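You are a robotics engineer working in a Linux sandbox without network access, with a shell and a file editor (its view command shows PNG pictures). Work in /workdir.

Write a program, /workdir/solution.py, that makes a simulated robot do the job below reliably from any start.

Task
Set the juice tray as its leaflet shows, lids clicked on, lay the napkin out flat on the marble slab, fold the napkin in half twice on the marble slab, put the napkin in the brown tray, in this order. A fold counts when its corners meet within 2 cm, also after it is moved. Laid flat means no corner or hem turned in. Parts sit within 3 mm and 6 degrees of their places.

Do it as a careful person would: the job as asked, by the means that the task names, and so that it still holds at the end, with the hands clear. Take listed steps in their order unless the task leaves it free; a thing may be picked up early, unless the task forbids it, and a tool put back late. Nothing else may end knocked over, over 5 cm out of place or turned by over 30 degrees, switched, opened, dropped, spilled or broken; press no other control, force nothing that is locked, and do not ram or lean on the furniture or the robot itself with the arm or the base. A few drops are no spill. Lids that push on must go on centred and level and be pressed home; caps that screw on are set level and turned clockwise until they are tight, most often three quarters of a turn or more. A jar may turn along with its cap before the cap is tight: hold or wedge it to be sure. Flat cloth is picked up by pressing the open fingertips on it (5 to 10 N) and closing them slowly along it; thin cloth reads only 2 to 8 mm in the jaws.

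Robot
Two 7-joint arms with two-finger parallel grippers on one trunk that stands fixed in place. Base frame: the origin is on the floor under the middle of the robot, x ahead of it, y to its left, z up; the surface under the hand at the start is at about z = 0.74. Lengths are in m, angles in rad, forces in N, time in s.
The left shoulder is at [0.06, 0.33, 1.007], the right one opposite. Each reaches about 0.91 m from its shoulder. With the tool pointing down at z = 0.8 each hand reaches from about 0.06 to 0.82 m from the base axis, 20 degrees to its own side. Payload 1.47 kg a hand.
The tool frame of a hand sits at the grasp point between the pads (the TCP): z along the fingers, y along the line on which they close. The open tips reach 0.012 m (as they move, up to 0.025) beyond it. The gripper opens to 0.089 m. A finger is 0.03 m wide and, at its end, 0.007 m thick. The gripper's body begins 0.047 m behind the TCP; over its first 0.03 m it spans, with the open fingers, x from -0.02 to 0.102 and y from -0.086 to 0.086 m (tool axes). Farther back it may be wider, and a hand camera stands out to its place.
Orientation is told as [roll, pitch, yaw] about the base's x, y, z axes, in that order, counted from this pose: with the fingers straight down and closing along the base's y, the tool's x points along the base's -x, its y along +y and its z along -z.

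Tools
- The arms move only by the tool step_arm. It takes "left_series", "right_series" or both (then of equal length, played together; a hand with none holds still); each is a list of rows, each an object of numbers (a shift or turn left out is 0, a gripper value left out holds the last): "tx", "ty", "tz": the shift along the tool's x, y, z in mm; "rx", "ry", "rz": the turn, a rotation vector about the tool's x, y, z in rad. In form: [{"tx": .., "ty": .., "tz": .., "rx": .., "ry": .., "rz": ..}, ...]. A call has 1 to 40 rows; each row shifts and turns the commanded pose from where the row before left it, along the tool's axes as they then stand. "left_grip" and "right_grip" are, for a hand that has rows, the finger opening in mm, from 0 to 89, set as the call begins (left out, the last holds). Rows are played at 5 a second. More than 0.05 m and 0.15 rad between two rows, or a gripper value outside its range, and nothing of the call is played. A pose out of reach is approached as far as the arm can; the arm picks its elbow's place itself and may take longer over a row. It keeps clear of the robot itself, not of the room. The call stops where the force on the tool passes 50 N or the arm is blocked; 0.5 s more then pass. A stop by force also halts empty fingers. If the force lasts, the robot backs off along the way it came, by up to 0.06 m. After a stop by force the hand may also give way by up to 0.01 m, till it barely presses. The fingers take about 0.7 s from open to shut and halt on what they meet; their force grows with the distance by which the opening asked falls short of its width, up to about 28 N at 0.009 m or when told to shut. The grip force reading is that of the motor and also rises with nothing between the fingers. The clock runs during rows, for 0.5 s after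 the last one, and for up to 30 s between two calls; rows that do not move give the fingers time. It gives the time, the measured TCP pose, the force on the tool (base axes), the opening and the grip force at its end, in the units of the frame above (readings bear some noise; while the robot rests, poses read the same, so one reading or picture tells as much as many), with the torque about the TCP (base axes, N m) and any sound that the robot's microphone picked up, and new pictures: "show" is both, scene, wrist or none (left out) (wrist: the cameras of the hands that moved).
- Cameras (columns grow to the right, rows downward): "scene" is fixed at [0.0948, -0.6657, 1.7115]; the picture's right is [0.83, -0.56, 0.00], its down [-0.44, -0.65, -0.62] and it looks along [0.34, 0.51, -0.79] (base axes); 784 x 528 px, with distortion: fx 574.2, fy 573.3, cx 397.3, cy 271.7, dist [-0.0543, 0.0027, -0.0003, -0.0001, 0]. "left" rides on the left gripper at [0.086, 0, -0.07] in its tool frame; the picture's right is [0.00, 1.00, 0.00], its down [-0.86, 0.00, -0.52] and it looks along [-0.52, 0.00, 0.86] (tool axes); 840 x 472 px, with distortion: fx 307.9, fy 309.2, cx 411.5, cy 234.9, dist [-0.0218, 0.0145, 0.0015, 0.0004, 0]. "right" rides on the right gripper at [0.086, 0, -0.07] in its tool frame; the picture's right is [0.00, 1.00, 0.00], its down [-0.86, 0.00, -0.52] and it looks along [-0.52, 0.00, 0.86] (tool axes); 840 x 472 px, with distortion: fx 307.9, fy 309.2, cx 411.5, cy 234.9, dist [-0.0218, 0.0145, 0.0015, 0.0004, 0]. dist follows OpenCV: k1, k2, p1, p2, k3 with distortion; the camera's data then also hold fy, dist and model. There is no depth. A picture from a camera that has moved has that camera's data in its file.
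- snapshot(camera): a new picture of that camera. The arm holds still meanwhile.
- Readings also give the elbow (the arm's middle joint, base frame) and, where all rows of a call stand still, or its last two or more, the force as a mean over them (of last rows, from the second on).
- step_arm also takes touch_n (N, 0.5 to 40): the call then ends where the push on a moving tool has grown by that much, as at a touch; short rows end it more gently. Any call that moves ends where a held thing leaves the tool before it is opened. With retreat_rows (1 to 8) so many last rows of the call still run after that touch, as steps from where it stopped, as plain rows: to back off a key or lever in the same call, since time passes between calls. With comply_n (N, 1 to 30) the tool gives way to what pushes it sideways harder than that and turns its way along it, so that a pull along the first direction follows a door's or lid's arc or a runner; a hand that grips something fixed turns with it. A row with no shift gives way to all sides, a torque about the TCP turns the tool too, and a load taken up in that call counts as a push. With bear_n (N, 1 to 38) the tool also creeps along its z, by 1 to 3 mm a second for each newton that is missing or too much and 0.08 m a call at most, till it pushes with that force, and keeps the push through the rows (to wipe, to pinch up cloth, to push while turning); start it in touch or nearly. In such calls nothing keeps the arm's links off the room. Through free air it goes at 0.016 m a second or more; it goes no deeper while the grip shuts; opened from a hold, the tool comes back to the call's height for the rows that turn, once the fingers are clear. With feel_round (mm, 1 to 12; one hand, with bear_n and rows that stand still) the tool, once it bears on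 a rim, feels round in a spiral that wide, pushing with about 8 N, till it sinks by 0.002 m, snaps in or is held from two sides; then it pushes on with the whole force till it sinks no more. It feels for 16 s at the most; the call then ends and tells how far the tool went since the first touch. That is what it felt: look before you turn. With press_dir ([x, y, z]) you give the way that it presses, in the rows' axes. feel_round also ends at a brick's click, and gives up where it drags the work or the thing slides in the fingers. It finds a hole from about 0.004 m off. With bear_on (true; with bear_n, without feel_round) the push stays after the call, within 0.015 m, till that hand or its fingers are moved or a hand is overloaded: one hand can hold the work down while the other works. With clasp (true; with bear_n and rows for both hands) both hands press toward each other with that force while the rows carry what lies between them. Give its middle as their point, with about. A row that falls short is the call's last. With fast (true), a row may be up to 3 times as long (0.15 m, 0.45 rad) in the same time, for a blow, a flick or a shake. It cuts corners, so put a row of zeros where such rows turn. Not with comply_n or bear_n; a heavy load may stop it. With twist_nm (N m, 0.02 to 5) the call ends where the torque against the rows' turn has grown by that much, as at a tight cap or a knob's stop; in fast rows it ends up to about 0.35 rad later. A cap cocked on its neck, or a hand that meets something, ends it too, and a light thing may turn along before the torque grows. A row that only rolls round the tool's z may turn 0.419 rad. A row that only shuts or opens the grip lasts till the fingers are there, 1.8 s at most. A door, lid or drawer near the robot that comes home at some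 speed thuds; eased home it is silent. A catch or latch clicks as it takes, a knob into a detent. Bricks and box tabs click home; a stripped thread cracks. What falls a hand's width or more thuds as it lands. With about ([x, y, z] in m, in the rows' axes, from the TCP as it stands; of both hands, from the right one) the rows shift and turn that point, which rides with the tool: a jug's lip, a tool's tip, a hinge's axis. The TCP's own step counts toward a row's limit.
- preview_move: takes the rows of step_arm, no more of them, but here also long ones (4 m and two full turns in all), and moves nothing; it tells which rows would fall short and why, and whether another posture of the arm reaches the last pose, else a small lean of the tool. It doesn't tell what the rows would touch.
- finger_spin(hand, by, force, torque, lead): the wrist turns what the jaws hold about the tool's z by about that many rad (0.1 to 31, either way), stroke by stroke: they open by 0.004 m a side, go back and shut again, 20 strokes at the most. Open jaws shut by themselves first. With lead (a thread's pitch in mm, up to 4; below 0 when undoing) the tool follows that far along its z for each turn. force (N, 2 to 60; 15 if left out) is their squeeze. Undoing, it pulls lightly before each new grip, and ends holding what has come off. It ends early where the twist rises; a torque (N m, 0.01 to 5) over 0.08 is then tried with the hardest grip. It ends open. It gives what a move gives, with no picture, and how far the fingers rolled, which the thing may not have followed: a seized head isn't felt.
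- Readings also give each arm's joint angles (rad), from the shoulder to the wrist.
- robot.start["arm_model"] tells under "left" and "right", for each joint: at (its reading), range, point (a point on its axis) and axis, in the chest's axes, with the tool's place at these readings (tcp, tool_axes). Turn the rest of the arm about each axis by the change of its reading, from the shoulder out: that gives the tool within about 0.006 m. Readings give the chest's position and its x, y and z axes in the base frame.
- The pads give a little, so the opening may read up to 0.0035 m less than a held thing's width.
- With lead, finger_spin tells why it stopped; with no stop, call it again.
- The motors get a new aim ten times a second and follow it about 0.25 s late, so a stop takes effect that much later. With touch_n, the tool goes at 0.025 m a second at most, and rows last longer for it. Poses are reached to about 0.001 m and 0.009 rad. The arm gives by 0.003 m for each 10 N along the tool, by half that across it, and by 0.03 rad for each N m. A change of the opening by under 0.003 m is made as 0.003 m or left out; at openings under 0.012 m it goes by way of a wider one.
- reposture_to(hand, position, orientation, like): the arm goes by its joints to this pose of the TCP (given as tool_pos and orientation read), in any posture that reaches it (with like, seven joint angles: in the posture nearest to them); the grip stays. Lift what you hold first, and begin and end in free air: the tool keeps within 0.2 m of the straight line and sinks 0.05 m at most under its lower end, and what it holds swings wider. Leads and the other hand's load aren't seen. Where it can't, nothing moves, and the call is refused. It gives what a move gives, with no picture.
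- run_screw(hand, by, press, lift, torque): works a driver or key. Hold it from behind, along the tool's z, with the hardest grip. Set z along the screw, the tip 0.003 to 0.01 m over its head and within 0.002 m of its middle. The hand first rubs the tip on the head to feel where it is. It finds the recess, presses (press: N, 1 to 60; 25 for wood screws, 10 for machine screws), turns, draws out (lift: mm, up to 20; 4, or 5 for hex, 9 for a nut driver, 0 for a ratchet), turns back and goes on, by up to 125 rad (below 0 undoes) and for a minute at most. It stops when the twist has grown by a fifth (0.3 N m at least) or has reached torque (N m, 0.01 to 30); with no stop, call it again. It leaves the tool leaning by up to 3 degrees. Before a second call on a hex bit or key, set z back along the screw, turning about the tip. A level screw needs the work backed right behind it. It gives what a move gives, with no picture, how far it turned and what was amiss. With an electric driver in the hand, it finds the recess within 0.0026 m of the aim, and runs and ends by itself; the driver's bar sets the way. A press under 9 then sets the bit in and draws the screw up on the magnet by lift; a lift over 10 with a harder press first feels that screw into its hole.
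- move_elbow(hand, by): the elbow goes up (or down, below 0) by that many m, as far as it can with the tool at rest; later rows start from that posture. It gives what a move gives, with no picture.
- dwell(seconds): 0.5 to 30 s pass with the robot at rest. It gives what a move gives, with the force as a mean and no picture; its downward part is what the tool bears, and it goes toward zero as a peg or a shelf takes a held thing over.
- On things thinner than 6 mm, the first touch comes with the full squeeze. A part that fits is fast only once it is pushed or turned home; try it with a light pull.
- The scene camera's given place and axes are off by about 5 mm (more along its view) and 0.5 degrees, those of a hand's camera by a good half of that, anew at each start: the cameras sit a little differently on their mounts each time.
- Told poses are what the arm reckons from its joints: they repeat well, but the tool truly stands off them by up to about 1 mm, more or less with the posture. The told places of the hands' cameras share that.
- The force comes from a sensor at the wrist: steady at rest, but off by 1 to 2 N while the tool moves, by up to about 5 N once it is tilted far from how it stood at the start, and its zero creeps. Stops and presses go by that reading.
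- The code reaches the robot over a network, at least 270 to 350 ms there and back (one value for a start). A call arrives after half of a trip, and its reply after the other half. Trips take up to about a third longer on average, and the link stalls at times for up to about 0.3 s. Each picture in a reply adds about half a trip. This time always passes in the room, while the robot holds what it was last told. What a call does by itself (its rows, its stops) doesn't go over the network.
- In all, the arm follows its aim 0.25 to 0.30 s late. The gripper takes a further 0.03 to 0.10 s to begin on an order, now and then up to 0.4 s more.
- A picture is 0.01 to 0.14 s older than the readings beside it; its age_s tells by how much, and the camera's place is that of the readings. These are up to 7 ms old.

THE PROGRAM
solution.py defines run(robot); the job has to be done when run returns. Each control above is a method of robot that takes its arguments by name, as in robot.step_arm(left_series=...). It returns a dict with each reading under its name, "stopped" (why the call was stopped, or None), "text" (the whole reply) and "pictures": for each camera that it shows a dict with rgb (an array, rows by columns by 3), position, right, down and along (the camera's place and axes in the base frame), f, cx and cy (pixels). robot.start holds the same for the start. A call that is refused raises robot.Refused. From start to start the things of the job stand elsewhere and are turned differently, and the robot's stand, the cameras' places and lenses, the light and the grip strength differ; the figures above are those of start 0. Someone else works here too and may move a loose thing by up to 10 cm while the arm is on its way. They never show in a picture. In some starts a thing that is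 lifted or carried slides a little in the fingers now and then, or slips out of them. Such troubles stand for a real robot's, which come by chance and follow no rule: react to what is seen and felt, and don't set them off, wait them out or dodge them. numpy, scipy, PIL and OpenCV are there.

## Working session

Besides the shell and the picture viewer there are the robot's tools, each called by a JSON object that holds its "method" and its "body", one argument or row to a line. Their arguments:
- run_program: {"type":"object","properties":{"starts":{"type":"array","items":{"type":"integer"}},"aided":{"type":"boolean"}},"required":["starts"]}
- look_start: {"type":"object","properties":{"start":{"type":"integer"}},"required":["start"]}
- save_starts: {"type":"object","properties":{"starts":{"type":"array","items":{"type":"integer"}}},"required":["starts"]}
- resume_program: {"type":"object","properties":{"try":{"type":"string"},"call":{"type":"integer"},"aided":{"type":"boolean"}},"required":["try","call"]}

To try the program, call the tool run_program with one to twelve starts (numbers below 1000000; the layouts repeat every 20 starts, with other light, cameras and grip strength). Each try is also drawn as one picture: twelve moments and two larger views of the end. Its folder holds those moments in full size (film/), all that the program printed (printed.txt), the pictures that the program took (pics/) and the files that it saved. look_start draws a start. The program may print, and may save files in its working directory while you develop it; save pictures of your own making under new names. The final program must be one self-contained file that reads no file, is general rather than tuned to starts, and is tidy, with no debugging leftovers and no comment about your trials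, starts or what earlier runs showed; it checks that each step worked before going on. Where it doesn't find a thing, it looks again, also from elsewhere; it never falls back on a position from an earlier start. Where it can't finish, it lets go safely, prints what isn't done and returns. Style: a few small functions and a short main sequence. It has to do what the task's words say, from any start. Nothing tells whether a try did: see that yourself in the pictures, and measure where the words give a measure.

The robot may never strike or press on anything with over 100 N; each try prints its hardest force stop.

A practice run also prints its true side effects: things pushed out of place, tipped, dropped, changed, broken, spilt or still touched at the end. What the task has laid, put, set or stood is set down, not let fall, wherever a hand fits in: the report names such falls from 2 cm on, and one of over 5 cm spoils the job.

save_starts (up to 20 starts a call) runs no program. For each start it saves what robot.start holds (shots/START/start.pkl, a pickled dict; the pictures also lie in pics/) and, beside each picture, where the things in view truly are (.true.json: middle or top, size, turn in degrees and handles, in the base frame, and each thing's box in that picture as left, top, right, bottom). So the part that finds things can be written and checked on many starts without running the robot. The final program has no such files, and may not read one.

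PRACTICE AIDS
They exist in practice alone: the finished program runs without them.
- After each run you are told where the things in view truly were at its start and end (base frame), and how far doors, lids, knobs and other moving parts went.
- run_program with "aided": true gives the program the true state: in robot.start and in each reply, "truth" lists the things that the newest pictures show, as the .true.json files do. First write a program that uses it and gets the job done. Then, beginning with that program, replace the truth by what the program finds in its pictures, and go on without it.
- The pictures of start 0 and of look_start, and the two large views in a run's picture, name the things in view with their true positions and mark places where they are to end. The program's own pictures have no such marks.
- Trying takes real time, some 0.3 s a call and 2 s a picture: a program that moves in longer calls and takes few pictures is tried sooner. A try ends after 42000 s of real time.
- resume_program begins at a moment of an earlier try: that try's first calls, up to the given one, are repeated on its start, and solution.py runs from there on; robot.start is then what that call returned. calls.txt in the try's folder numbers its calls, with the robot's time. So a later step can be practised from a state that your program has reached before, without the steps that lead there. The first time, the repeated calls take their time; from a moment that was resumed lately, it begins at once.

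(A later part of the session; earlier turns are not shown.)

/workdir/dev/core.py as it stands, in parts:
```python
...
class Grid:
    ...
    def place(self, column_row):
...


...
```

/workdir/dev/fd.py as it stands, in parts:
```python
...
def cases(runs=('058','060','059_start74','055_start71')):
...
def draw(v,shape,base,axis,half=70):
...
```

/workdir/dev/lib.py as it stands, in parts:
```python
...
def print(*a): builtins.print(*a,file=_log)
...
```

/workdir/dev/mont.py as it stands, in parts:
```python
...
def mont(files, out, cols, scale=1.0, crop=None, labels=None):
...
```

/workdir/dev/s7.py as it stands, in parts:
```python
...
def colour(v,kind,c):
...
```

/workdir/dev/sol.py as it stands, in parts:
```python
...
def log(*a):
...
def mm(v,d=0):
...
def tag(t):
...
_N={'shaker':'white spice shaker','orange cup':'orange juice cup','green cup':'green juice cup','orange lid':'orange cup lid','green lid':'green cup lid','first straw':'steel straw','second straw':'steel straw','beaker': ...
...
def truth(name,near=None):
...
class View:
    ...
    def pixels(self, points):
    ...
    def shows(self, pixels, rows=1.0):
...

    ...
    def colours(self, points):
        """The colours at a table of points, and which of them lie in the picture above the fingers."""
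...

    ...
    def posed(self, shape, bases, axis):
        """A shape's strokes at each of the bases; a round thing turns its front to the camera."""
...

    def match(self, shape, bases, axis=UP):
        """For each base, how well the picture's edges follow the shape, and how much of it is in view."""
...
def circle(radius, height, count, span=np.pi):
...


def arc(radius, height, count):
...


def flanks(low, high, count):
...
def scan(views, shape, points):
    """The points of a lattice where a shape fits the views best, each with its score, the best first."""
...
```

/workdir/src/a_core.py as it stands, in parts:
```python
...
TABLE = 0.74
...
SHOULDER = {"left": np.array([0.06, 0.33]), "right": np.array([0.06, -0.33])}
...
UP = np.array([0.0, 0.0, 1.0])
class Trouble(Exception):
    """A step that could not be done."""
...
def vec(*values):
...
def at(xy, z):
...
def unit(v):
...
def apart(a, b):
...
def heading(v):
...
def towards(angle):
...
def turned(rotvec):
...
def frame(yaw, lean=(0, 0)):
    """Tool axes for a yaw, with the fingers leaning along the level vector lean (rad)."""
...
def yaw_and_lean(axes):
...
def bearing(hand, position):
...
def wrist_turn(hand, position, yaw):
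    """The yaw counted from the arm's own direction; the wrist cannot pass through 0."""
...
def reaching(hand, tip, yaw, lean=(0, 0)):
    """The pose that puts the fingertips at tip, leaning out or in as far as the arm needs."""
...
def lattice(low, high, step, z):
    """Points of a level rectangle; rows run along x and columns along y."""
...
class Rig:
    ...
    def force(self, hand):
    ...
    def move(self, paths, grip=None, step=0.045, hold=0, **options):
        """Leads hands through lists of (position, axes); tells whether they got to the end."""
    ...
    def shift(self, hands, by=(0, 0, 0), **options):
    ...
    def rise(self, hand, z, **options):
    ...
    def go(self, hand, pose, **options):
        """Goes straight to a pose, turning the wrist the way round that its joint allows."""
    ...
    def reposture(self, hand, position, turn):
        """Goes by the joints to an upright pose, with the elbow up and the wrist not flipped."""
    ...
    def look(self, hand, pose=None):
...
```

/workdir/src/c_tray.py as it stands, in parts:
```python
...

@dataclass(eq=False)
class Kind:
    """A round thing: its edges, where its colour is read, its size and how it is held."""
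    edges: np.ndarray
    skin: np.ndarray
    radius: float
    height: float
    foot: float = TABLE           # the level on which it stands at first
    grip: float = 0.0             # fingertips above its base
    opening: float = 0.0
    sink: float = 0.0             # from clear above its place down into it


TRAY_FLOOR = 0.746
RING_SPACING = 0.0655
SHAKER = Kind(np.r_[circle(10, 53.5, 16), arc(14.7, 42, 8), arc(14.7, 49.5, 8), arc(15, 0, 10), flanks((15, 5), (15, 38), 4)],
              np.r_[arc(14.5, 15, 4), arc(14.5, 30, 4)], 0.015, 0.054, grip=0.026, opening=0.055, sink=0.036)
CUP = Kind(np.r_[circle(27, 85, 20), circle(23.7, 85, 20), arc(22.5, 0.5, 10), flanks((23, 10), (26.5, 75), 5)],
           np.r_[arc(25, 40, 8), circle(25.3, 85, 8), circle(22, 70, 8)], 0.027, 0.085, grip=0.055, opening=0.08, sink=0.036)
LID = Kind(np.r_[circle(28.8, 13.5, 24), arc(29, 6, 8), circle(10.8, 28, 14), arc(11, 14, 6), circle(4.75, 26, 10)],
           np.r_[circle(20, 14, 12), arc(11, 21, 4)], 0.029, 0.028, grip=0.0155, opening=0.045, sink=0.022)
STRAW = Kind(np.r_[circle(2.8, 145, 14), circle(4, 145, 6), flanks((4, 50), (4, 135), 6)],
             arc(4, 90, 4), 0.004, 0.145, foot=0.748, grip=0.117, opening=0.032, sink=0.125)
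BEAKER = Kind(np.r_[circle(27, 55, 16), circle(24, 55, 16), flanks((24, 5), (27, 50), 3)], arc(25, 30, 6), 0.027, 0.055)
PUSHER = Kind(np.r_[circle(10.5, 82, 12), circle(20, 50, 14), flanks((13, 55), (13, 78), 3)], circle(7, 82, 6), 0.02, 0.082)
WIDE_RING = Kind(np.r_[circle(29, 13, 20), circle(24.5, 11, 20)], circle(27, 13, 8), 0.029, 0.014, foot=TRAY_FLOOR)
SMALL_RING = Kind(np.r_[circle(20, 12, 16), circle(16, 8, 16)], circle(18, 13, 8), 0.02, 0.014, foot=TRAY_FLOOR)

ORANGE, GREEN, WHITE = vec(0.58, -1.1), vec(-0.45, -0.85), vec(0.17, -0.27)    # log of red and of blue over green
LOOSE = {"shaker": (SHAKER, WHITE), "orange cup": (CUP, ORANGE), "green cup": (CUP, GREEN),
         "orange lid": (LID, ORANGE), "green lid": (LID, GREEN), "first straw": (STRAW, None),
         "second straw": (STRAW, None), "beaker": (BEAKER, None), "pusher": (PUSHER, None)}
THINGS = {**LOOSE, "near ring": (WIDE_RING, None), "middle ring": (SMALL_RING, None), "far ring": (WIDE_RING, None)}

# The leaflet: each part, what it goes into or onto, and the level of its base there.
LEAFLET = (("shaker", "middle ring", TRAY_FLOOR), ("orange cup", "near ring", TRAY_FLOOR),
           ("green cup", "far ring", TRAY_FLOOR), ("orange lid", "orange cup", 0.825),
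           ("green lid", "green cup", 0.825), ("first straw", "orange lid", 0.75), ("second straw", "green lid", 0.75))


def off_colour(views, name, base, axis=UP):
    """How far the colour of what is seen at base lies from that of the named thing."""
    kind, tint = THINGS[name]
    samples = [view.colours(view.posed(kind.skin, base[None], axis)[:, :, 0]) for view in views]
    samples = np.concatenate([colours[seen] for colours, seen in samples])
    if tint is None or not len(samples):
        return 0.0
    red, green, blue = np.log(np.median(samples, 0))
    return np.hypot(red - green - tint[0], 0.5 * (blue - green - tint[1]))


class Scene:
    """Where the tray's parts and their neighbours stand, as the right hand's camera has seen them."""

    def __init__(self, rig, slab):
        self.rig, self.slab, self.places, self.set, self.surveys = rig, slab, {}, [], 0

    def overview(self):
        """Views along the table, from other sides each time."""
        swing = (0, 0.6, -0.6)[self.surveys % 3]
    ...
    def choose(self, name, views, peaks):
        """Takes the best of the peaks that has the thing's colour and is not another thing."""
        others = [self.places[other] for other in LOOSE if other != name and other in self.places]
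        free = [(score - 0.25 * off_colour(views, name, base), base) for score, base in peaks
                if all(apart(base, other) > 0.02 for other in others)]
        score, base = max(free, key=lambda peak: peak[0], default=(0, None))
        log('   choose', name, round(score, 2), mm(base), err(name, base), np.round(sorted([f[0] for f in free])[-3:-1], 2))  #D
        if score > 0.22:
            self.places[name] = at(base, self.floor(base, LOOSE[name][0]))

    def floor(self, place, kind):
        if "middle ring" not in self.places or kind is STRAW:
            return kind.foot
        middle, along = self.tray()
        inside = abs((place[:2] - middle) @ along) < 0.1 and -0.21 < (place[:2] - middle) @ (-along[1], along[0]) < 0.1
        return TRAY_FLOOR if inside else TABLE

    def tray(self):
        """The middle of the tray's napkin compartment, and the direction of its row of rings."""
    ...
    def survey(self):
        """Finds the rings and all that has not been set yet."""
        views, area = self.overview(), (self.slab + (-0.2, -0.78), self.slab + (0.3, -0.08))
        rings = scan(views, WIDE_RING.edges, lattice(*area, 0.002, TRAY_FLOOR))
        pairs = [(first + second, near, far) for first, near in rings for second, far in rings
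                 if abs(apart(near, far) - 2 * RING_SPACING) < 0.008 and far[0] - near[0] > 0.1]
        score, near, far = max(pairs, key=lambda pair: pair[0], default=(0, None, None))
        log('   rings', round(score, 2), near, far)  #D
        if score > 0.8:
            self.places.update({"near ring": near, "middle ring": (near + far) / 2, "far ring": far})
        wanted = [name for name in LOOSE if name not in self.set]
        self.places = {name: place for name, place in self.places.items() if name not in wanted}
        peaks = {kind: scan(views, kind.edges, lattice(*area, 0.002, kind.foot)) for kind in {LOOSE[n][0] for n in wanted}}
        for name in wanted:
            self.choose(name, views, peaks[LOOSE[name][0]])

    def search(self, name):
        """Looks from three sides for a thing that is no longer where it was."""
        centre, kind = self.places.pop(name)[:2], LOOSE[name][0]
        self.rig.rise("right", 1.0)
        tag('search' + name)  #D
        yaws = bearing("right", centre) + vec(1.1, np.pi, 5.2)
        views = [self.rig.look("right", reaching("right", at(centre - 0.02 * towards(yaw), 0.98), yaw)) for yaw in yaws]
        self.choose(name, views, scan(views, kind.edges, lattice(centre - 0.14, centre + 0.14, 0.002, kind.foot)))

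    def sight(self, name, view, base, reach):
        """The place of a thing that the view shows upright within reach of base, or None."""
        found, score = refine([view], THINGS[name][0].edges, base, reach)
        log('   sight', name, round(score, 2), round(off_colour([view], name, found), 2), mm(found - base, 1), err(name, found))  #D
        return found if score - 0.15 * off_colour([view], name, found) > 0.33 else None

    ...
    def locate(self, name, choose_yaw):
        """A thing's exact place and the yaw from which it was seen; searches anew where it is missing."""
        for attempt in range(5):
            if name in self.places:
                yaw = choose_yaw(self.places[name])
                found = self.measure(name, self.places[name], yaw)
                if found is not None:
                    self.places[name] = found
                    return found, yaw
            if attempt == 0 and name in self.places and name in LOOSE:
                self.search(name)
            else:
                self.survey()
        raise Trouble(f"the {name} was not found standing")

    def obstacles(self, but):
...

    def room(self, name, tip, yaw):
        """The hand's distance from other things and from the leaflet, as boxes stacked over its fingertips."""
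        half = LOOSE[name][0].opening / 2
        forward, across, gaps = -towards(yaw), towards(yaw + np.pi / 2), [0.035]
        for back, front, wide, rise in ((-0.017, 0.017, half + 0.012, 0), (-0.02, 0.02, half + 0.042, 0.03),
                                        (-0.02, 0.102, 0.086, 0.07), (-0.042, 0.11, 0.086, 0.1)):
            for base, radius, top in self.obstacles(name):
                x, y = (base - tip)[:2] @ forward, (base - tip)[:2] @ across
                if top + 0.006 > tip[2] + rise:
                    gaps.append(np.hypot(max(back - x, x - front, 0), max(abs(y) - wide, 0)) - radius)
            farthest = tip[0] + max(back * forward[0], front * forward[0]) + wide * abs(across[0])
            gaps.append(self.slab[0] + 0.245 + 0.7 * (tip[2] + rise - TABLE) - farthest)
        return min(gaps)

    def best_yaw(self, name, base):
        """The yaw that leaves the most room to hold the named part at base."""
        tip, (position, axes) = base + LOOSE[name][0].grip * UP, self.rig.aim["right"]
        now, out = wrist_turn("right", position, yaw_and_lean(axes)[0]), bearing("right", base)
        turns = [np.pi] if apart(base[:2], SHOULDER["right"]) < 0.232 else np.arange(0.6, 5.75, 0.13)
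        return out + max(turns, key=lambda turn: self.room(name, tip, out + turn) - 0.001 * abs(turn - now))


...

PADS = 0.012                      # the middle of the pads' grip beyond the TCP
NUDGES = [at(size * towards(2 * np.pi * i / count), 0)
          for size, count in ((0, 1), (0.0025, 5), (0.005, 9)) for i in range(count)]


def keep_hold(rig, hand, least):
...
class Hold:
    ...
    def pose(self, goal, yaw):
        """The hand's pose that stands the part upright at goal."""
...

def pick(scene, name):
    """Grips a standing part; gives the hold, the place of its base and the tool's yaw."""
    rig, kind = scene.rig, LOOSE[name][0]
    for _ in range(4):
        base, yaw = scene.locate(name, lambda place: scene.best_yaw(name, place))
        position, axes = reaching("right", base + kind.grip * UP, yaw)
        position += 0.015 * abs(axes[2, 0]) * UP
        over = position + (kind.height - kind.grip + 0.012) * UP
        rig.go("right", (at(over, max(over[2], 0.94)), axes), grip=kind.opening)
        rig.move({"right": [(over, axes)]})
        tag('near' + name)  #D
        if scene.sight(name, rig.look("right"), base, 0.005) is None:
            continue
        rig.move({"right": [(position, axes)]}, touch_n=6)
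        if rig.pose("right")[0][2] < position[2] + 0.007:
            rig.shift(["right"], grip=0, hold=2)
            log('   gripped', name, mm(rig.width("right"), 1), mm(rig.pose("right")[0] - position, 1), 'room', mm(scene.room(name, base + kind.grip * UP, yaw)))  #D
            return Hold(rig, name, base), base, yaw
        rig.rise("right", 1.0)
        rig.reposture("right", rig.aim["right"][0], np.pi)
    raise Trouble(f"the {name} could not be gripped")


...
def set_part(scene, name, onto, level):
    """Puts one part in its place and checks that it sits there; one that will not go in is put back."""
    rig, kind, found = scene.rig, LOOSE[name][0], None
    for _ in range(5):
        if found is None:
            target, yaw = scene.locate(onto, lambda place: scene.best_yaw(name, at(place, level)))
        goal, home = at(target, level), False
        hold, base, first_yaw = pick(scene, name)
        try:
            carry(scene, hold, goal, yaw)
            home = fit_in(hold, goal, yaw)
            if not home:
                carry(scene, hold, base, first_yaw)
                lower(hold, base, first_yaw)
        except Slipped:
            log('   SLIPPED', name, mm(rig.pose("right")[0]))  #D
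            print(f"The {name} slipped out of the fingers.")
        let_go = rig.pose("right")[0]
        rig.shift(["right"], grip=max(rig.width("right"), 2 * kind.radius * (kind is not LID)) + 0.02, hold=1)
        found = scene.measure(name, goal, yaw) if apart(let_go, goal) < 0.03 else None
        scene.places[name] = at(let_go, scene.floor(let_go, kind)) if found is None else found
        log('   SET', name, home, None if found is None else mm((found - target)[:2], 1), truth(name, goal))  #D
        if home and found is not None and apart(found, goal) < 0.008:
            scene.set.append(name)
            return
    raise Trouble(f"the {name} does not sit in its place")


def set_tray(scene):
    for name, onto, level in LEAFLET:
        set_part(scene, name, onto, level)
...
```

View /workdir/dev/m1.png

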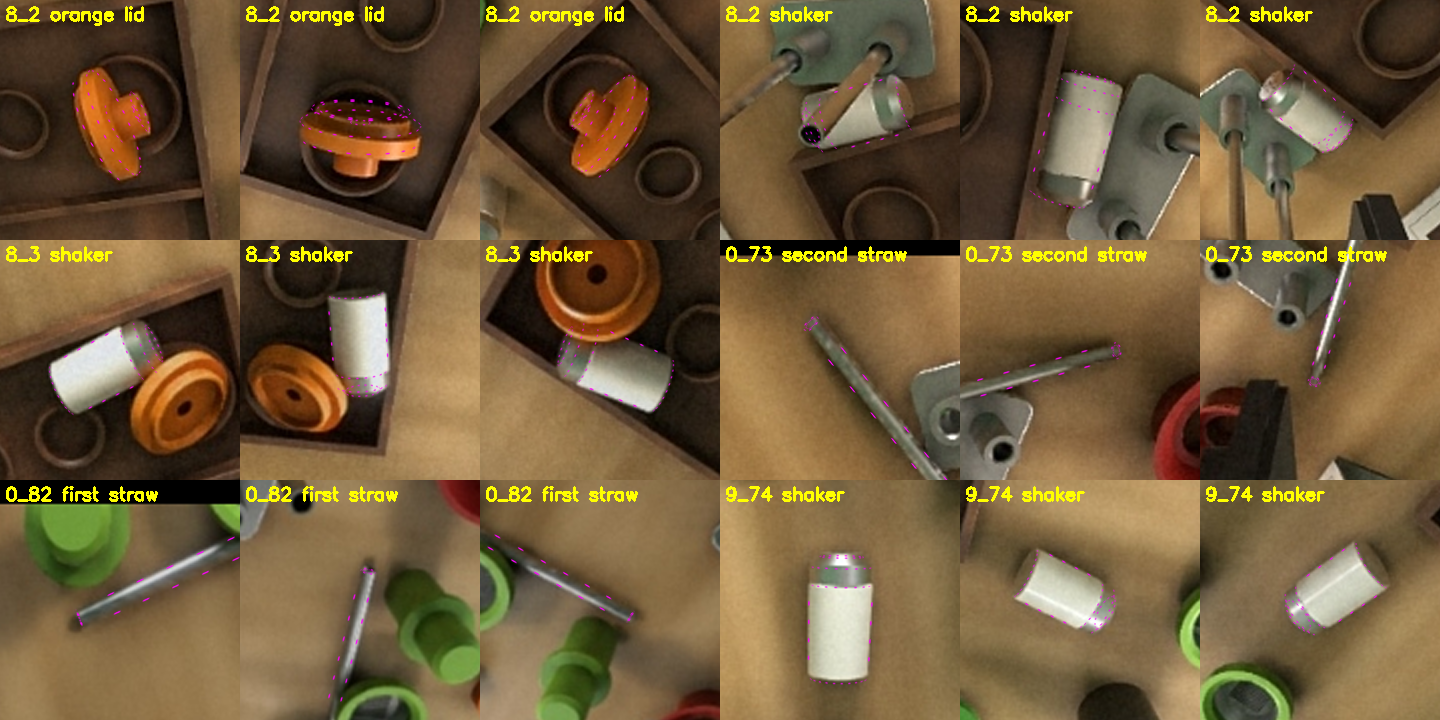

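```bash
cd /workdir; python - <<'E'
s=open('src/c_tray.py').read()
new='''# How a fallen part looks: its edges seen from its top's side and from its base's, then spots on it and beside it.
GREY = vec(0.02, -0.14)
LYING_SHAKER = np.r_[arc(10, 53.5, 4), arc(14.7, 49.5, 4), arc(15, 42, 8), arc(15, 0, 8), flanks((15, 2), (15, 42), 8)]
LYING_CUP = np.r_[CUP.edges[:40:2], arc(27, 85, 6), arc(22.5, 0, 12), flanks((22.7, 3), (27, 82), 12)]
LYING_STRAW = np.r_[arc(4, 0, 3), arc(4, 145, 3), flanks((4, 0), (4, 145), 14)]
LID_BELOW = np.r_[circle(29, 6, 24), circle(23.5, 0, 16), circle(20.5, 0, 14), circle(4.75, 6, 8), arc(29, 13.5, 8)]
FALLEN = {SHAKER: (LYING_SHAKER, LYING_SHAKER, flanks((9, 2), (9, 42), 6), flanks((19, 2), (19, 42), 6)),
          CUP: (LYING_CUP, LYING_CUP, flanks((17, 3), (21, 82), 6), flanks((28, 3), (32, 82), 6)),
          LID: (LID.edges, LID_BELOW, circle(24, 10, 12), circle(34, 10, 12)),
          STRAW: (LYING_STRAW, LYING_STRAW, flanks((1, 0), (1, 145), 10), flanks((8, 0), (8, 145), 10))}


def tinge(view, name, points):
    """How far the colours at a table of points lie from that of the named part when it has fallen."""
    kind, tint = LOOSE[name]
    red, green, blue = np.moveaxis(np.log(view.colours(points)[0]), -1, 0)
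    tint = tint if kind in (CUP, LID) else GREY
    off = np.hypot(red - green - tint[0], 0.5 * (blue - green - tint[1]))
    return np.where(view.shows(view.pixels(points), 0.8), np.minimum(off, 0.45), 0.3)


def likeness(views, name, middles, axes):
    """How well the views bear out each pose of a part, by its edges and by its colour against the ground."""
    kind, total = LOOSE[name][0], 0
    (above, below, on, beside), bases = FALLEN[kind], middles - axes * kind.height / 2
    for view in views:
        edges = view.match(above, bases, axes)[0]
        if below is not above:
            edges = np.where(((view.origin - middles) * axes).sum(-1) > 0, edges, view.match(below, bases, axes)[0])
        own, ground = (tinge(view, name, view.posed(spots, bases, axes)[:, :, 0]) for spots in (on, beside))
        total += edges + ground.reshape(len(bases), 2, -1).mean(-1).min(-1) - 1.5 * own.mean(-1)
    return total / len(views)


def any_pose(views, name, area, others):
    """The best score, middle and axis of a part lying any way round; refines random poses at spots of its colour."""
    kind, chance = LOOSE[name][0], np.random.default_rng(len(others))
    lowest = TABLE + min(kind.radius, kind.height / 2)
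    spots = np.array([lattice(*area, 0.003, lowest + rise) for rise in np.linspace(0, 1, 12) ** 2 * (0.1 if kind is LID else 0.03)])
    off = np.array([sum(tinge(view, name, level) for view in views) for level in spots])
    off -= 0.5 * ndimage.uniform_filter(off, 3 + int(1000 * kind.radius), axes=(1, 2))
    for base, radius, top in others:
        off[(apart(spots, base) < radius + 0.003) & (spots[..., 2] < top)] = np.inf
    middles = spots.reshape(-1, 1, 3)[off.ravel().argsort()[:3000]].repeat(8, 1)
    axes = unit(chance.normal(size=middles.shape) * (1, 1, 1 if kind is LID else 0.15))
    for spread in 0.012 * 0.87 ** np.arange(22):
        scores = likeness(views, name, middles.reshape(-1, 3), axes.reshape(-1, 3)).reshape(len(middles), -1)
        kept = np.argsort(-scores.max(1))[:min(4 + 2 * len(middles) // 3, 600)]
        middles, axes = (each[kept, scores.argmax(1)[kept], None] for each in (middles, axes))
        steps = spread * np.linspace(0, 1, 5000 // len(kept))[:, None] * chance.normal(size=(3, len(kept), 5000 // len(kept), 3))
        middles = np.maximum(middles + steps[0] + axes * steps[1, ..., :1] * kind.height / 0.05, (-9, -9, lowest - 0.001))
        axes = unit(axes + steps[2] / max(kind.height / 2, kind.radius)) * np.where(steps[1, ..., 1:2] > spread / 2, -1, 1)
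    return scores.max(), middles[0, 0], axes[0, 0]


class Scene:'''
open('src/c_tray.py','w').write(s.replace('class Scene:',new,1))
E
python src/build.py lib; cd dev; cat > tb.py <<'E'
from fd import *
import time
R={sol._N[n]:LOOSE[n][0] for n in LOOSE}
ims=[];ls=[]
for label,name,vs,c,th in cases():
    if re.search('058_7 (sh|green c)',label) or sys.argv[1:] and not re.search(sys.argv[1],label): continue
    if label in ls: continue
    kind=LOOSE[name][0]; others=[(np.array(t['centre']),R[n].radius,t['centre'][2]+R[n].height/2) for n in th if n in R and n!=sol._N[name] for t in th[n]]
    sx=th['marble slab'][0]['top'][0] if 'marble slab' in th else {'78':0.465,'82':0.515}.get(label[4:6],0.465)
    t0=time.time(); s,m,a=any_pose(vs,name,(c-0.2,np.minimum(c+0.2,(sx+0.24,9))),others)
    ts=th.get(sol._N[name]); t=min(ts,key=lambda t:np.linalg.norm(m-t['centre'])) if ts else None
    print(label,'%.2f'%s,'tilt %.0f'%np.degrees(np.arccos(a[2])),'' if t is None else f"true {t.get('tilt')} err {mm(m-t['centre'])}",'%.0fs'%(time.time()-t0),flush=True)
    v=vs[1]; ims.append(draw(v,FALLEN[kind][int((v.origin-m)@a<0)],m-a*kind.height/2,a,55)); ls.append(label)
mont(ims,'m1.png',7,1.0,labels=ls)
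E
timeout 570 python tb.py; python -c "import scipy;print(scipy.__version__)"
```

```text
built lib 1359 lines
058_1 orange lid 0.43 tilt 116 true 142 err [643,46,752] 7s
058_1 green lid 0.81 tilt 15 true 16 err [1,1,-1] 7s
058_1 shaker 0.47 tilt 144 true 90 err [-24,-293,745] 3s
058_1 green cup 0.86 tilt 77 true 75 err [2,1,0] 4s
058_2 orange lid 0.41 tilt 11 true 90 err [-9,-4,-12] 7s
058_2 green lid 0.85 tilt 35 true 37 err [-2,-2,1] 7s
058_2 shaker 0.53 tilt 84 true 85 err [-3,-2,-2] 3s
058_2 green cup 0.93 tilt 85 true 85 err [-2,-2,-1] 4s
058_3 orange lid 0.66 tilt 167 true 152 err [-1,0,-2] 7s
058_3 green lid 0.70 tilt 3 true 0 err [1,0,-1] 7s
058_3 shaker 0.80 tilt 84 true 82 err [1,-2,-1] 3s
058_3 green cup 0.90 tilt 89 true 87 err [1,-1,1] 4s
058_7 orange lid 0.63 tilt 179 true 180 err [1,2,0] 7s
058_7 green lid 0.86 tilt 177  7s
060_73 first straw 0.85 tilt 90 true 90 err [0,0,0] 3s
060_73 second straw 0.73 tilt 100 true 100 err [0,1,-1] 3s
060_73 orange lid 0.85 tilt 2 true 0 err [0,1,1] 7s
060_73 green lid 0.47 tilt 172 true 97 err [39,70,58] 7s
060_78 first straw 0.33 tilt 91 true 0 err [74,-191,-77] 3s
060_78 second straw 0.33 tilt 90 true 0 err [79,-227,-68] 3s
060_78 orange lid 0.32 tilt 131 true 22 err [527,17,686] 7s
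060_78 green lid 0.90 tilt 1 true 0 err [0,0,0] 7s
060_81 first straw 0.26 tilt 92 true 0 err [-175,18,-77] 3s
060_81 second straw 0.27 tilt 24 true 0 err [-18,-29,-70] 3s
060_81 orange lid 0.75 tilt 2 true 0 err [0,0,-1] 7s
060_81 green lid 0.85 tilt 1 true 0 err [0,0,-1] 7s
060_82 first straw 0.44 tilt 91 true 90 err [3,0,2] 3s
060_82 second straw 0.33 tilt 90 true 90 err [3,0,2] 4s
060_82 orange lid 0.91 tilt 33 true 34 err [1,0,0] 7s
060_82 green lid 0.53 tilt 171 true 175 err [0,-1,0] 7s
059_74 shaker 0.89 tilt 90 true 90 err [0,-3,-1] 3s
055_71 green lid 0.99 tilt 38 true 39 err [1,2,-1] 7s
1.16.1
```

```bash
cd /workdir; sed -n '29,200p' runs/059_start74/log.txt | grep -E "shaker|grip" | cut -c1-120 | head -24; grep -h "sight" runs/05[359]*/log.txt runs/060*/log.txt | awk '{n=$2; if ($3 !~ /^-?[0-9]/) {n=$3; s=$4; c=$5} else {s=$3; c=$4}; v=s-0.15*c; if (v>0.33) print n, v}' | sort -k1,1 -k2,2n | awk '{c[$1]++; if (c[$1]<=7) o[$1]=o[$1] sprintf(" %.2f",$2)} END {for (k in o) print k, c[k], o[k]}'
```

```text
   choose shaker 0.25 [420,-414,740] err[85,-104] [0.18 0.19]
   sight shaker 0.5 0.71 [2.2,2.5,0.0] err[87,-102]
   sight shaker 0.33 0.64 [-4.3,-1.5,0.0] err[83,-103]
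   sight shaker 0.51 0.67 [-0.3,-0.1,0.0] err[87,-102]
   sight shaker 0.36 0.63 [-2.9,-1.5,0.0] err[84,-103]
   sight shaker 0.52 0.7 [0.2,0.1,0.0] err[87,-102]
   sight shaker 0.34 0.61 [-3.1,-1.7,0.0] err[84,-103]
   sight shaker 0.52 0.7 [-0.1,0.1,0.0] err[87,-101]
   sight shaker 0.34 0.62 [-2.9,-1.5,0.0] err[84,-103]
    raise Trouble(f"the {name} could not be gripped")
<run_path>.Trouble: the shaker could not be gripped
straw 184  0.42 0.42 0.45 0.45 0.45 0.46 0.46
lid 259  0.34 0.35 0.35 0.35 0.38 0.50 0.56
ring 105  0.62 0.66 0.66 0.67 0.69 0.70 0.71
cup 274  0.40 0.44 0.46 0.47 0.48 0.48 0.50
shaker 115  0.39 0.40 0.41 0.41 0.41 0.42 0.43
```

```bash
cd /workdir; grep -H "sight" runs/05[3579]*/log.txt runs/060*/log.txt | awk '{n=$3; if ($4 !~ /^-?[0-9]/) {n=$4; s=$5; c=$6} else {s=$4; c=$5}; v=s-0.15*c; if (v>0.33 && ((n=="lid" && v<0.52) || c>0.36)) print}' | cut -c6-110 | grep -v 059_start74 | head -20; grep -h "choose" runs/05[359]*/log.txt | grep -v None | awk '{n=$2; if ($3 !~ /^-?[0-9]/) {n=$3; s=$4; e=$6} else {s=$3; e=$5}; if (e ~ /err\[-?[0-9],-?[0-9]\]/) print n, s}' | sort -k1,1 -k2,2n | awk '{c[$1]++; if (c[$1]<=7) o[$1]=o[$1] sprintf(" %.2f",$2)} END {for (k in o) print k, c[k], o[k]}'
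```

```text
053_start41/log.txt:   sight green cup 0.69 0.37 [0.6,-0.3,0.0] err[1,-2]
053_start42/log.txt:   sight green cup 0.72 0.39 [0.6,0.8,0.0] err[0,-1]
053_start44/log.txt:   sight green cup 0.73 0.39 [-0.1,0.1,0.0] err[-2,0]
053_start47/log.txt:   sight green cup 0.75 0.45 [0.4,0.4,0.0] err[-1,3]
053_start50/log.txt:   sight green cup 0.62 0.39 [-0.1,-0.1,0.0] err[2,0]
053_start51/log.txt:   sight green cup 0.69 0.38 [0.6,0.1,0.0] err[1,2]
055_start67/log.txt:   sight green cup 0.71 0.37 [0.4,0.4,0.0] err[3,0]
055_start71/log.txt:   sight green cup 0.66 0.38 [0.2,0.1,0.0] err[1,2]
055_start71/log.txt:   sight green lid 0.35 0.02 [3.2,1.6,0.0] err[6,3]
055_start71/log.txt:   sight green lid 0.35 0.02 [6.2,2.0,0.0] err[6,3]
055_start71/log.txt:   sight green lid 0.35 0.01 [6.2,1.8,0.0] err[6,2]
055_start71/log.txt:   sight green lid 0.34 0.02 [11.8,4.1,0.0] err[6,3]
057_start71/log.txt:   sight orange cup 0.68 0.45 [0.6,-0.1,0.0] err[2,2]
057_start71/log.txt:   sight green cup 0.66 0.37 [0.1,-0.1,0.0] err[1,2]
059_start72/log.txt:   sight green cup 0.7 0.37 [-0.1,0.1,0.0] err[1,-1]
059_start80/log.txt:   sight orange lid 0.74 0.52 [-0.3,-0.6,0.0] err[-1,-3]
059_start82/log.txt:   sight orange cup 0.69 0.4 [0.1,-0.1,0.0] err[2,0]
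060_start78/log.txt:   sight green cup 0.64 0.38 [-0.4,-0.1,0.0] err[0,0]
060_start81/log.txt:   sight orange lid 0.51 0.04 [-0.5,1.5,0.0] err[0,0]
060_start81/log.txt:   sight green lid 0.41 0.23 [-1.0,2.9,0.0] err[0,2]
straw 74  0.32 0.33 0.35 0.35 0.35 0.36 0.37
lid 75  0.24 0.25 0.25 0.27 0.41 0.43 0.43
beaker 38  0.38 0.38 0.38 0.51 0.51 0.53 0.53
cup 75  0.30 0.43 0.46 0.47 0.52 0.52 0.52
pusher 37  0.24 0.25 0.25 0.31 0.33 0.34 0.36
shaker 32  0.32 0.34 0.38 0.39 0.39 0.41 0.42
```

```bash
cd /workdir; python - <<'E'
def sub(fn,a,b):
    s=open(fn).read(); assert s.count(a)==1,(fn,a,s.count(a)); open(fn,'w').write(s.replace(a,b))
f='src/c_tray.py'; s=open(f).read()
a=s.index('# How a fallen part looks'); b=s.index('class Scene:')
s=s[:a]+'''@dataclass
class Fallen:
    """A part that no longer stands: how it looks and how it is stood up."""
    edges: list                   # as seen from sides between its top and its base
    on: np.ndarray                # where its colour is read
    beside: np.ndarray            # where the ground's is
    grip: float                   # where it is held, from its base
    swing: float                  # how far the hand may pitch to stand it on the table
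    rocks_back: float             # the tilt from which it stands up by itself
    rest: float = np.pi / 2       # the tilt at which it lies still


GREY = vec(0.02, -0.14)
LID_SIDE = np.r_[arc(29, 6, 10), arc(29, 13.5, 10), arc(23.5, 0, 10), arc(10.8, 28, 6), flanks((10.8, 15), (10.8, 28), 3),
                 flanks((29, 6), (29, 13.5), 2)]
LID_BELOW = np.r_[circle(29, 6, 24), circle(23.5, 0, 16), circle(20.5, 0, 14), circle(4.75, 6, 8), arc(29, 13.5, 8)]
FALLEN = {
    SHAKER: Fallen([np.r_[arc(10, 53.5, 4), arc(14.7, 49.5, 4), arc(15, 42, 8), arc(15, 0, 8), flanks((15, 2), (15, 42), 8)]],
                   flanks((9, 2), (9, 42), 6), flanks((19, 2), (19, 42), 6), 0.036, 1.3, 0.32),
    CUP: Fallen([np.r_[CUP.edges[:40:2], arc(27, 85, 6), arc(22.5, 0, 12), flanks((22.7, 3), (27, 82), 12)]],
                flanks((17, 3), (21, 82), 6), flanks((28, 3), (32, 82), 6), 0.055, 1.4, 0.3),
    LID: Fallen([LID.edges, LID_SIDE, LID_BELOW], circle(24, 10, 12), circle(34, 10, 12), 0.01, 1.3, 1.4, np.pi),
    STRAW: Fallen([np.r_[arc(4, 0, 3), arc(4, 145, 3), flanks((4, 0), (4, 145), 14)]],
                  flanks((1, 0), (1, 145), 10), flanks((8, 0), (8, 145), 10), 0.1, 1.62, 0.0)}


def tinge(view, name, points):
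    """How far the colours at a table of points lie from that of the named part when it has fallen."""
    kind, tint = LOOSE[name]
    off = off_tint(view.colours(points)[0], tint if kind in (CUP, LID) else GREY)
    return np.where(view.shows(view.pixels(points), 0.8), np.minimum(off, 0.45), 0.3)


def likeness(views, name, middles, axes):
    """How well the views bear out each pose of a part, by its edges and by its colour against the ground."""
    kind, total = LOOSE[name][0], 0
    looks, bases = FALLEN[kind], middles - axes * kind.height / 2
    for view in views:
        side = (len(looks.edges) * (1 + (unit(middles - view.origin) * axes).sum(-1)) / 2).astype(int)
        edges = np.choose(side, [view.match(shape, bases, axes)[0] for shape in looks.edges], mode="clip")
        own, ground = (tinge(view, name, view.posed(spots, bases, axes)[:, :, 0]) for spots in (looks.on, looks.beside))
        total += edges + ground.reshape(len(bases), 2, -1).mean(-1).min(-1) - 1.5 * own.mean(-1)
    return total / len(views)


def any_pose(views, name, area, others):
    """The best score, middle and axis of a part lying any way round: random poses at spots of its colour, refined."""
    kind, chance = LOOSE[name][0], np.random.default_rng(0)
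    lowest, span = TABLE + min(kind.radius, kind.height / 2), 0.1 if kind is LID else 0.03
    spots = np.array([lattice(*area, 0.003, lowest + span * part ** 2) for part in np.linspace(0, 1, 12)])
    off = np.array([sum(tinge(view, name, level) for view in views) for level in spots])
    off -= 0.5 * ndimage.uniform_filter(off, 3 + int(1000 * kind.radius), axes=(1, 2))
    for base, radius, top in others:
        off[(apart(spots, base) < radius + 0.003) & (spots[..., 2] < top)] = np.inf
    middles = spots.reshape(-1, 1, 3)[off.ravel().argsort()[:3000]].repeat(8, 1)
    axes = unit(chance.normal(size=middles.shape) * (1, 1, 1 if kind is LID else 0.15))
    axes[:, 0] = UP
    for spread in 0.012 * 0.87 ** np.arange(22):
        scores = likeness(views, name, middles.reshape(-1, 3), axes.reshape(-1, 3)).reshape(len(middles), -1)
        kept = np.argsort(-scores.max(1))[:min(4 + 2 * len(middles) // 3, 600)]
        middles, axes = (each[kept, scores.argmax(1)[kept], None] for each in (middles, axes))
        sizes = np.linspace(0, spread, 5000 // len(kept))[:, None]
        shift, turn, (along, flip, _) = (sizes * chance.normal(size=(3, len(kept), len(sizes), 3))).transpose(0, 3, 1, 2)[..., None]
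        middles = np.maximum(middles + np.concatenate(shift, -1) + axes * along * kind.height / 0.05, (-9, -9, lowest - 0.001))
        axes = unit(axes + np.concatenate(turn, -1) / max(kind.height / 2, kind.radius)) * np.where(flip > spread / 2, -1, 1)
    return scores.max(), middles[0, 0], axes[0, 0]


'''+s[b:]
open(f,'w').write(s)
sub(f,'''        shift, turn, (along, flip, _) = (sizes * chance.normal(size=(3, len(kept), len(sizes), 3))).transpose(0, 3, 1, 2)[..., None]
        middles = np.maximum(middles + np.concatenate(shift, -1) + axes * along * kind.height / 0.05, (-9, -9, lowest - 0.001))
        axes = unit(axes + np.concatenate(turn, -1) / max(kind.height / 2, kind.radius)) * np.where(flip > spread / 2, -1, 1)
''','''        shift, turn, along, flip = np.split(sizes * chance.normal(size=(len(kept), len(sizes), 8)), (3, 6, 7), -1)
        middles = np.maximum(middles + shift + axes * along * kind.height / 0.05, (-np.inf, -np.inf, lowest - 0.001))
        axes = unit(axes + turn / max(kind.height / 2, kind.radius)) * np.where(flip > spread / 2, -1, 1)
''')
sub(f,'''def off_colour(views''','''def off_tint(colours, tint):
    red, green, blue = np.moveaxis(np.log(colours), -1, 0)
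    return np.hypot(red - green - tint[0], 0.5 * (blue - green - tint[1]))


def off_colour(views''')
sub(f,'''    if tint is None or not len(samples):
        return 0.0
    red, green, blue = np.log(np.median(samples, 0))
    return np.hypot(red - green - tint[0], 0.5 * (blue - green - tint[1]))
''','''    return 0.0 if tint is None or not len(samples) else off_tint(np.median(samples, 0), tint)
''')
sub(f,'''        self.rig, self.slab, self.places, self.set, self.surveys = rig, slab, {}, [], 0
''','''        self.rig, self.slab, self.places, self.tilted, self.set, self.surveys = rig, slab, {}, {}, [], 0
        self.area = slab + (-0.2, -0.78), slab + (0.3, -0.08)
''')
sub(f,'''            self.places[name] = at(base, self.floor(base, LOOSE[name][0]))

    def floor(self, place, kind):
        if "middle ring" not in self.places or kind is STRAW:
            return kind.foot
        middle, along = self.tray()
        inside = abs((place[:2] - middle) @ along) < 0.1 and -0.21 < (place[:2] - middle) @ (-along[1], along[0]) < 0.1
        return TRAY_FLOOR if inside else TABLE
''','''            self.places[name] = at(base, TRAY_FLOOR) if self.is_on_tray(base) else base

    def is_on_tray(self, place):
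        if "middle ring" not in self.places:
            return False
        middle, along = self.tray()
        return abs((place[:2] - middle) @ along) < 0.1 and -0.21 < (place[:2] - middle) @ (-along[1], along[0]) < 0.1
''')
sub(f,'''        views, area = self.overview(), (self.slab + (-0.2, -0.78), self.slab + (0.3, -0.08))
        rings = scan(views, WIDE_RING.edges, lattice(*area, 0.002, TRAY_FLOOR))''','''        views = self.overview()
        rings = scan(views, WIDE_RING.edges, lattice(*self.area, 0.002, TRAY_FLOOR))''')
sub(f,'''        peaks = {kind: scan(views, kind.edges, lattice(*area, 0.002, kind.foot)) for kind in {LOOSE[n][0] for n in wanted}}
''','''        peaks = {kind: scan(views, kind.edges, lattice(*self.area, 0.002, kind.foot))
                 for kind in {LOOSE[name][0] for name in wanted}}
''')
s=open(f).read(); a=s.index('    def search(self, name):'); b=s.index('    def sight(self')
s=s[:a]+'''    def search(self, name, centre):
        """Looks from three sides for a thing that has been moved or has fallen near a place."""
        centre, kind = centre[:2], LOOSE[name][0]
        area = centre - 0.16, np.minimum(centre + 0.16, self.slab + (0.25, 0.2))
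        self.places.pop(name, None)
        self.rig.rise("right", 1.0)
        tag('search' + name)  #D
        yaws = bearing("right", centre) + vec(1.1, np.pi, 5.2)
        views = [self.rig.look("right", reaching("right", at(centre - 0.02 * towards(yaw), 0.98), yaw)) for yaw in yaws]
        score, middle, axis = any_pose(views, name, area, self.obstacles(name))
        log('NOTE any', round(score, 2), mm(middle), 'tilt', round(np.degrees(np.arccos(axis[2]))), truth(name, middle))  #D
        if score > 0.5 and name not in self.set and (axis[2] < 0.98 or kind is LID):
            self.places[name] = middle - axis * kind.height / 2
            if axis[2] < 0.98:
                self.tilted[name] = axis
        else:
            self.choose(name, views, [peak for foot in {kind.foot, TABLE}
                                      for peak in scan(views, kind.edges, lattice(*area, 0.002, foot))])

'''+s[b:]
open(f,'w').write(s)
sub(f,'''score - 0.15 * off_colour([view], name, found) > 0.33''','''score - 0.45 * off_colour([view], name, found) ** 2 > 0.33''')
sub(f,'''searches anew where it is missing."""
        for attempt in range(5):
''','''searches anew where it is missing."""
        for attempt in range(6):
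            if name in self.tilted:
                return self.places[name], None
''')
sub(f,'''                self.search(name)
            else:
                self.survey()
        raise Trouble(f"the {name} was not found standing")''','''                self.search(name, self.places[name])
            elif attempt in (2, 4) and name in LOOSE:
                self.search(name, any_pose(self.overview(), name, self.area, self.obstacles(name))[1])
            else:
                self.survey()
        raise Trouble(f"the {name} was not found")''')
sub(f,'''    def room(self, name, tip, yaw):
        """The hand's distance from other things and from the leaflet, as boxes stacked over its fingertips."""
        half = LOOSE[name][0].opening / 2
        forward, across, gaps = -towards(yaw), towards(yaw + np.pi / 2), [0.035]
''','''    def room(self, name, tip, yaw, opening):
        """The hand's distance from other things and from the leaflet, as boxes stacked over its fingertips."""
        half, forward, across, gaps = opening / 2, -towards(yaw), towards(yaw + np.pi / 2), [0.035]
''')
sub(f,'''        tip, (position, axes) = base + LOOSE[name][0].grip * UP, self.rig.aim["right"]
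''','''        kind, (position, axes) = LOOSE[name][0], self.rig.aim["right"]
''')
sub(f,'''        return out + max(turns, key=lambda turn: self.room(name, tip, out + turn) - 0.001 * abs(turn - now))''','''        rooms = [self.room(name, base + kind.grip * UP, out + turn, kind.opening) - 0.001 * abs(turn - now) for turn in turns]
        return out + turns[np.argmax(rooms)]''')
sub(f,'''mm(scene.room(name, base + kind.grip * UP, yaw))''','''mm(scene.room(name, base + kind.grip * UP, yaw, kind.opening))''')
sub(f,'''def pick(scene, name):
    """Grips a standing part; gives the hold, the place of its base and the tool's yaw."""
    rig, kind = scene.rig, LOOSE[name][0]
    for _ in range(4):
        base, yaw = scene.locate(name, lambda place: scene.best_yaw(name, place))
''','''def fallen_grips(scene, name, base, axis, lean):
    """The ways to grip a fallen part, as merit, base, axis, fingertips, tool axes and the width in the jaws."""
    kind, tilt = LOOSE[name][0], np.arccos(axis[2])
    for base, axis in [(base, axis), (base + kind.height * axis, -axis)][:1 + (kind is STRAW)]:
        for yaw in heading(axis) + np.arange(24) * np.pi / 12:
            top_behind = -axis[:2] @ towards(yaw)
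            if kind is LID and tilt < 0.8:
                tip, axes, width = base + kind.grip * axis, frame(yaw, -tilt * unit(axis[:2])), BOSS
                liking = -0.03 * top_behind
            else:
                axes, width = frame(yaw, lean * towards(yaw)), 2 * kind.radius
                tip = base + FALLEN[kind].grip * axis + min(0.012, kind.radius - 0.001) * axes[:, 2]
                liking = (0.015 + lean) * top_behind + 0.02 * axis[2] - 0.1 * lean * abs(wrist_turn("right", tip, yaw) - LYING_TURN)
            if abs(axis @ axes[:, 1]) < 0.12 and 0.25 < wrist_turn("right", tip, yaw) < 6.05:
                yield scene.room(name, tip, yaw, width + 0.022) + liking, base, axis, tip, axes, width


def grip_fallen(scene, name, base, axis, lean):
    """Grips a tilted lid by its boss and all else across its axis; gives its middle and axis in the tool's frame."""
    rig, kind = scene.rig, LOOSE[name][0]
    _, base, axis, tip, axes, width = max(fallen_grips(scene, name, base, axis, lean), key=lambda grip: grip[0])
    position, axes = reaching("right", tip, *yaw_and_lean(axes))
    over = position - 0.04 * axes[:, 2]
    rig.go("right", (at(over, 0.95), axes), grip=width + 0.022)
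    rig.move({"right": [(over, axes), (position, axes)]}, touch_n=5, step=0.005)
    rig.shift(["right"], grip=0, hold=2)
    log('NOTE fallen grip', mm(rig.pose("right")[0] - position), 'w', mm(rig.width("right")), 'lean', round(lean, 1))  #D
    if abs(rig.width("right") - width) > 0.005:
        raise Slipped
    position, axes = rig.pose("right")
    return (base + axis * kind.height / 2 - position) @ axes, axis @ axes


def put_on_marble(scene, kind, middle, axis, turn, swing):
    """Sets a held part down on the free marble with the hand pitched by swing; gives its base and axis there."""
    rig, spot = scene.rig, scene.slab - (0, 0.02)
    spot -= max(apart(spot, SHOULDER["right"]) - 0.68, 0) * unit(spot - SHOULDER["right"])
    axes = frame(bearing("right", spot) + turn) @ turned((0, swing, 0))
    upright = abs(axes @ axis)[2]
    low = at(spot, TABLE + 0.012 + upright * kind.height / 2 + np.sqrt(1.001 - upright ** 2) * kind.radius) - axes @ middle
    rig.rise("right", 0.97, step=0.025)
    rig.go("right", (at(low, 0.93), axes), step=0.025)
    rig.move({"right": [(low, axes)]}, touch_n=8)
    keep_hold(rig, "right", 0.004)
    rig.shift(["right"], -0.03 * UP, touch_n=3, step=0.002)
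    position, axes = rig.pose("right")
    log('NOTE put', 'swing', round(swing, 2), mm(position - low), rig.force("right"))  #D
    rig.shift(["right"], grip=rig.width("right") + 0.024, hold=4)
    rig.rise("right", 0.95, step=0.025)
    return position + axes @ (middle - axis * kind.height / 2), axes @ axis


def stand_up(scene, name):
    """Stands a fallen part up on the marble; where one grip won't do that, it lays it there for a second one."""
    rig, kind, base, axis = scene.rig, LOOSE[name][0], scene.places.pop(name), scene.tilted.pop(name)
    fallen = FALLEN[kind]
    try:
        for lean in (0, 0.5 * (kind is not STRAW)):
            middle, axis = grip_fallen(scene, name, base, axis, lean)
            pitch = np.arctan2(axis[0], -axis[2])
            if -0.35 < pitch < fallen.swing + fallen.rocks_back:
                base, axis = put_on_marble(scene, kind, middle, axis, STANDING_TURN, min(pitch, fallen.swing))
                break
            swing = np.clip(pitch - np.sign(pitch) * fallen.rest, -0.35, fallen.swing)
            turn = STANDING_TURN if swing > 0.5 else LYING_TURN - np.pi * (pitch < 0 and kind is not LID)
            base, axis = put_on_marble(scene, kind, middle, axis, turn, swing)
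        scene.places[name] = at(base, TABLE)
        rig.reposture("right", at(scene.slab - (0, 0.2), 1.0), np.pi)
    except Slipped:
        log('NOTE lost')  #D
        rig.shift(["right"], grip=rig.width("right") + 0.02, hold=1)
        scene.search(name, rig.pose("right")[0])


def pick(scene, name):
    """Grips a part where it stands; gives the hold, the place of its base and the tool's yaw."""
    rig, kind = scene.rig, LOOSE[name][0]
    for _ in range(7):
        base, yaw = scene.locate(name, lambda place: scene.best_yaw(name, place))
        if name in scene.tilted:
            stand_up(scene, name)
            continue
''')
sub(f,'''        if scene.sight(name, rig.look("right"), base, 0.005) is None:
            continue''','''        if scene.sight(name, rig.look("right"), base, 0.005) is None:
            scene.search(name, base)
            continue''')
sub(f,'''PADS = 0.012                      # the middle of the pads' grip beyond the TCP
''','''PADS = 0.012                      # the middle of the pads' grip beyond the TCP
BOSS = 0.0216                     # the width of a lid's boss
LYING_TURN, STANDING_TURN = 5.4, 4.4    # wrist turns that let the hand lean down to a part, and pitch up with it
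''')
sub(f,'''        scene.places[name] = at(let_go, scene.floor(let_go, kind)) if found is None else found
        log('   SET', name, home, None if found is None else mm((found - target)[:2], 1), truth(name, goal))  #D
        if home and found is not None and apart(found, goal) < 0.008:
            scene.set.append(name)
            return
''','''        log('   SET', name, home, None if found is None else mm((found - target)[:2], 1), truth(name, goal))  #D
        if found is None:
            scene.search(name, let_go)
            continue
        scene.places[name] = found
        if home and apart(found, goal) < 0.008:
            scene.set.append(name)
            return
''')
E
python src/build.py lib; cd dev; sed -i 's/FALLEN\[kind\]\[int((v.origin-m)@a<0)\]/FALLEN[kind].edges[-int((v.origin-m)@a<0)]/' tb.py; timeout 570 python tb.py | awk '{printf "%s; ", $0} END {print ""}' | sed 's/ [0-9]*s;/;/g'
```

```text
built lib 1472 lines
058_1 orange lid 0.38 tilt 173 true 142 err [479,217,798]; 058_1 green lid 0.81 tilt 15 true 16 err [1,1,-1]; 058_1 shaker 0.47 tilt 144 true 90 err [-24,-293,745]; 058_1 green cup 0.86 tilt 76 true 75 err [2,1,0]; 058_2 orange lid 0.42 tilt 91 true 90 err [-3,-2,-2]; 058_2 green lid 0.85 tilt 35 true 37 err [-2,-2,1]; 058_2 shaker 0.52 tilt 84 true 85 err [-3,-2,-2]; 058_2 green cup 0.93 tilt 85 true 85 err [-2,-2,-1]; 058_3 orange lid 0.66 tilt 166 true 152 err [-1,0,-2]; 058_3 green lid 0.70 tilt 3 true 0 err [1,0,0]; 058_3 shaker 0.80 tilt 84 true 82 err [1,-2,-2]; 058_3 green cup 0.90 tilt 89 true 87 err [1,-1,1]; 058_7 orange lid 0.63 tilt 179 true 180 err [0,2,-1]; 058_7 green lid 0.86 tilt 177 ; 060_73 first straw 0.85 tilt 90 true 90 err [0,0,0]; 060_73 second straw 0.73 tilt 100 true 100 err [0,1,-1]; 060_73 orange lid 0.85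 tilt 2 true 0 err [0,1,1]; 060_73 green lid 0.52 tilt 101 true 97 err [-1,0,0]; 060_78 first straw 0.40 tilt 178 true 0 err [2,2,2]; 060_78 second straw 0.39 tilt 8 true 0 err [84,-154,-7]; 060_78 orange lid 0.17 tilt 55 true 22 err [536,-10,690]; 060_78 green lid 0.90 tilt 1 true 0 err [0,0,0]; 060_81 first straw 0.34 tilt 0 true 0 err [1,0,30]; 060_81 second straw 0.32 tilt 15 true 1 err [-147,-88,-68]; 060_81 orange lid 0.75 tilt 2 true 0 err [0,0,-1]; 060_81 green lid 0.85 tilt 2 true 0 err [0,0,-1]; 060_82 first straw 0.44 tilt 91 true 90 err [3,0,2]; 060_82 second straw 0.48 tilt 91 true 0 err [112,60,-49]; 060_82 orange lid 0.91 tilt 33 true 34 err [1,0,0]; 060_82 green lid 0.53 tilt 171 true 175 err [1,-1,-1]; 059_74 shaker 0.89 tilt 90 true 90 err [0,-3,-1]; 055_71 green lid 0.99 tilt 38 true 39 err [1,2,-1]; 
```

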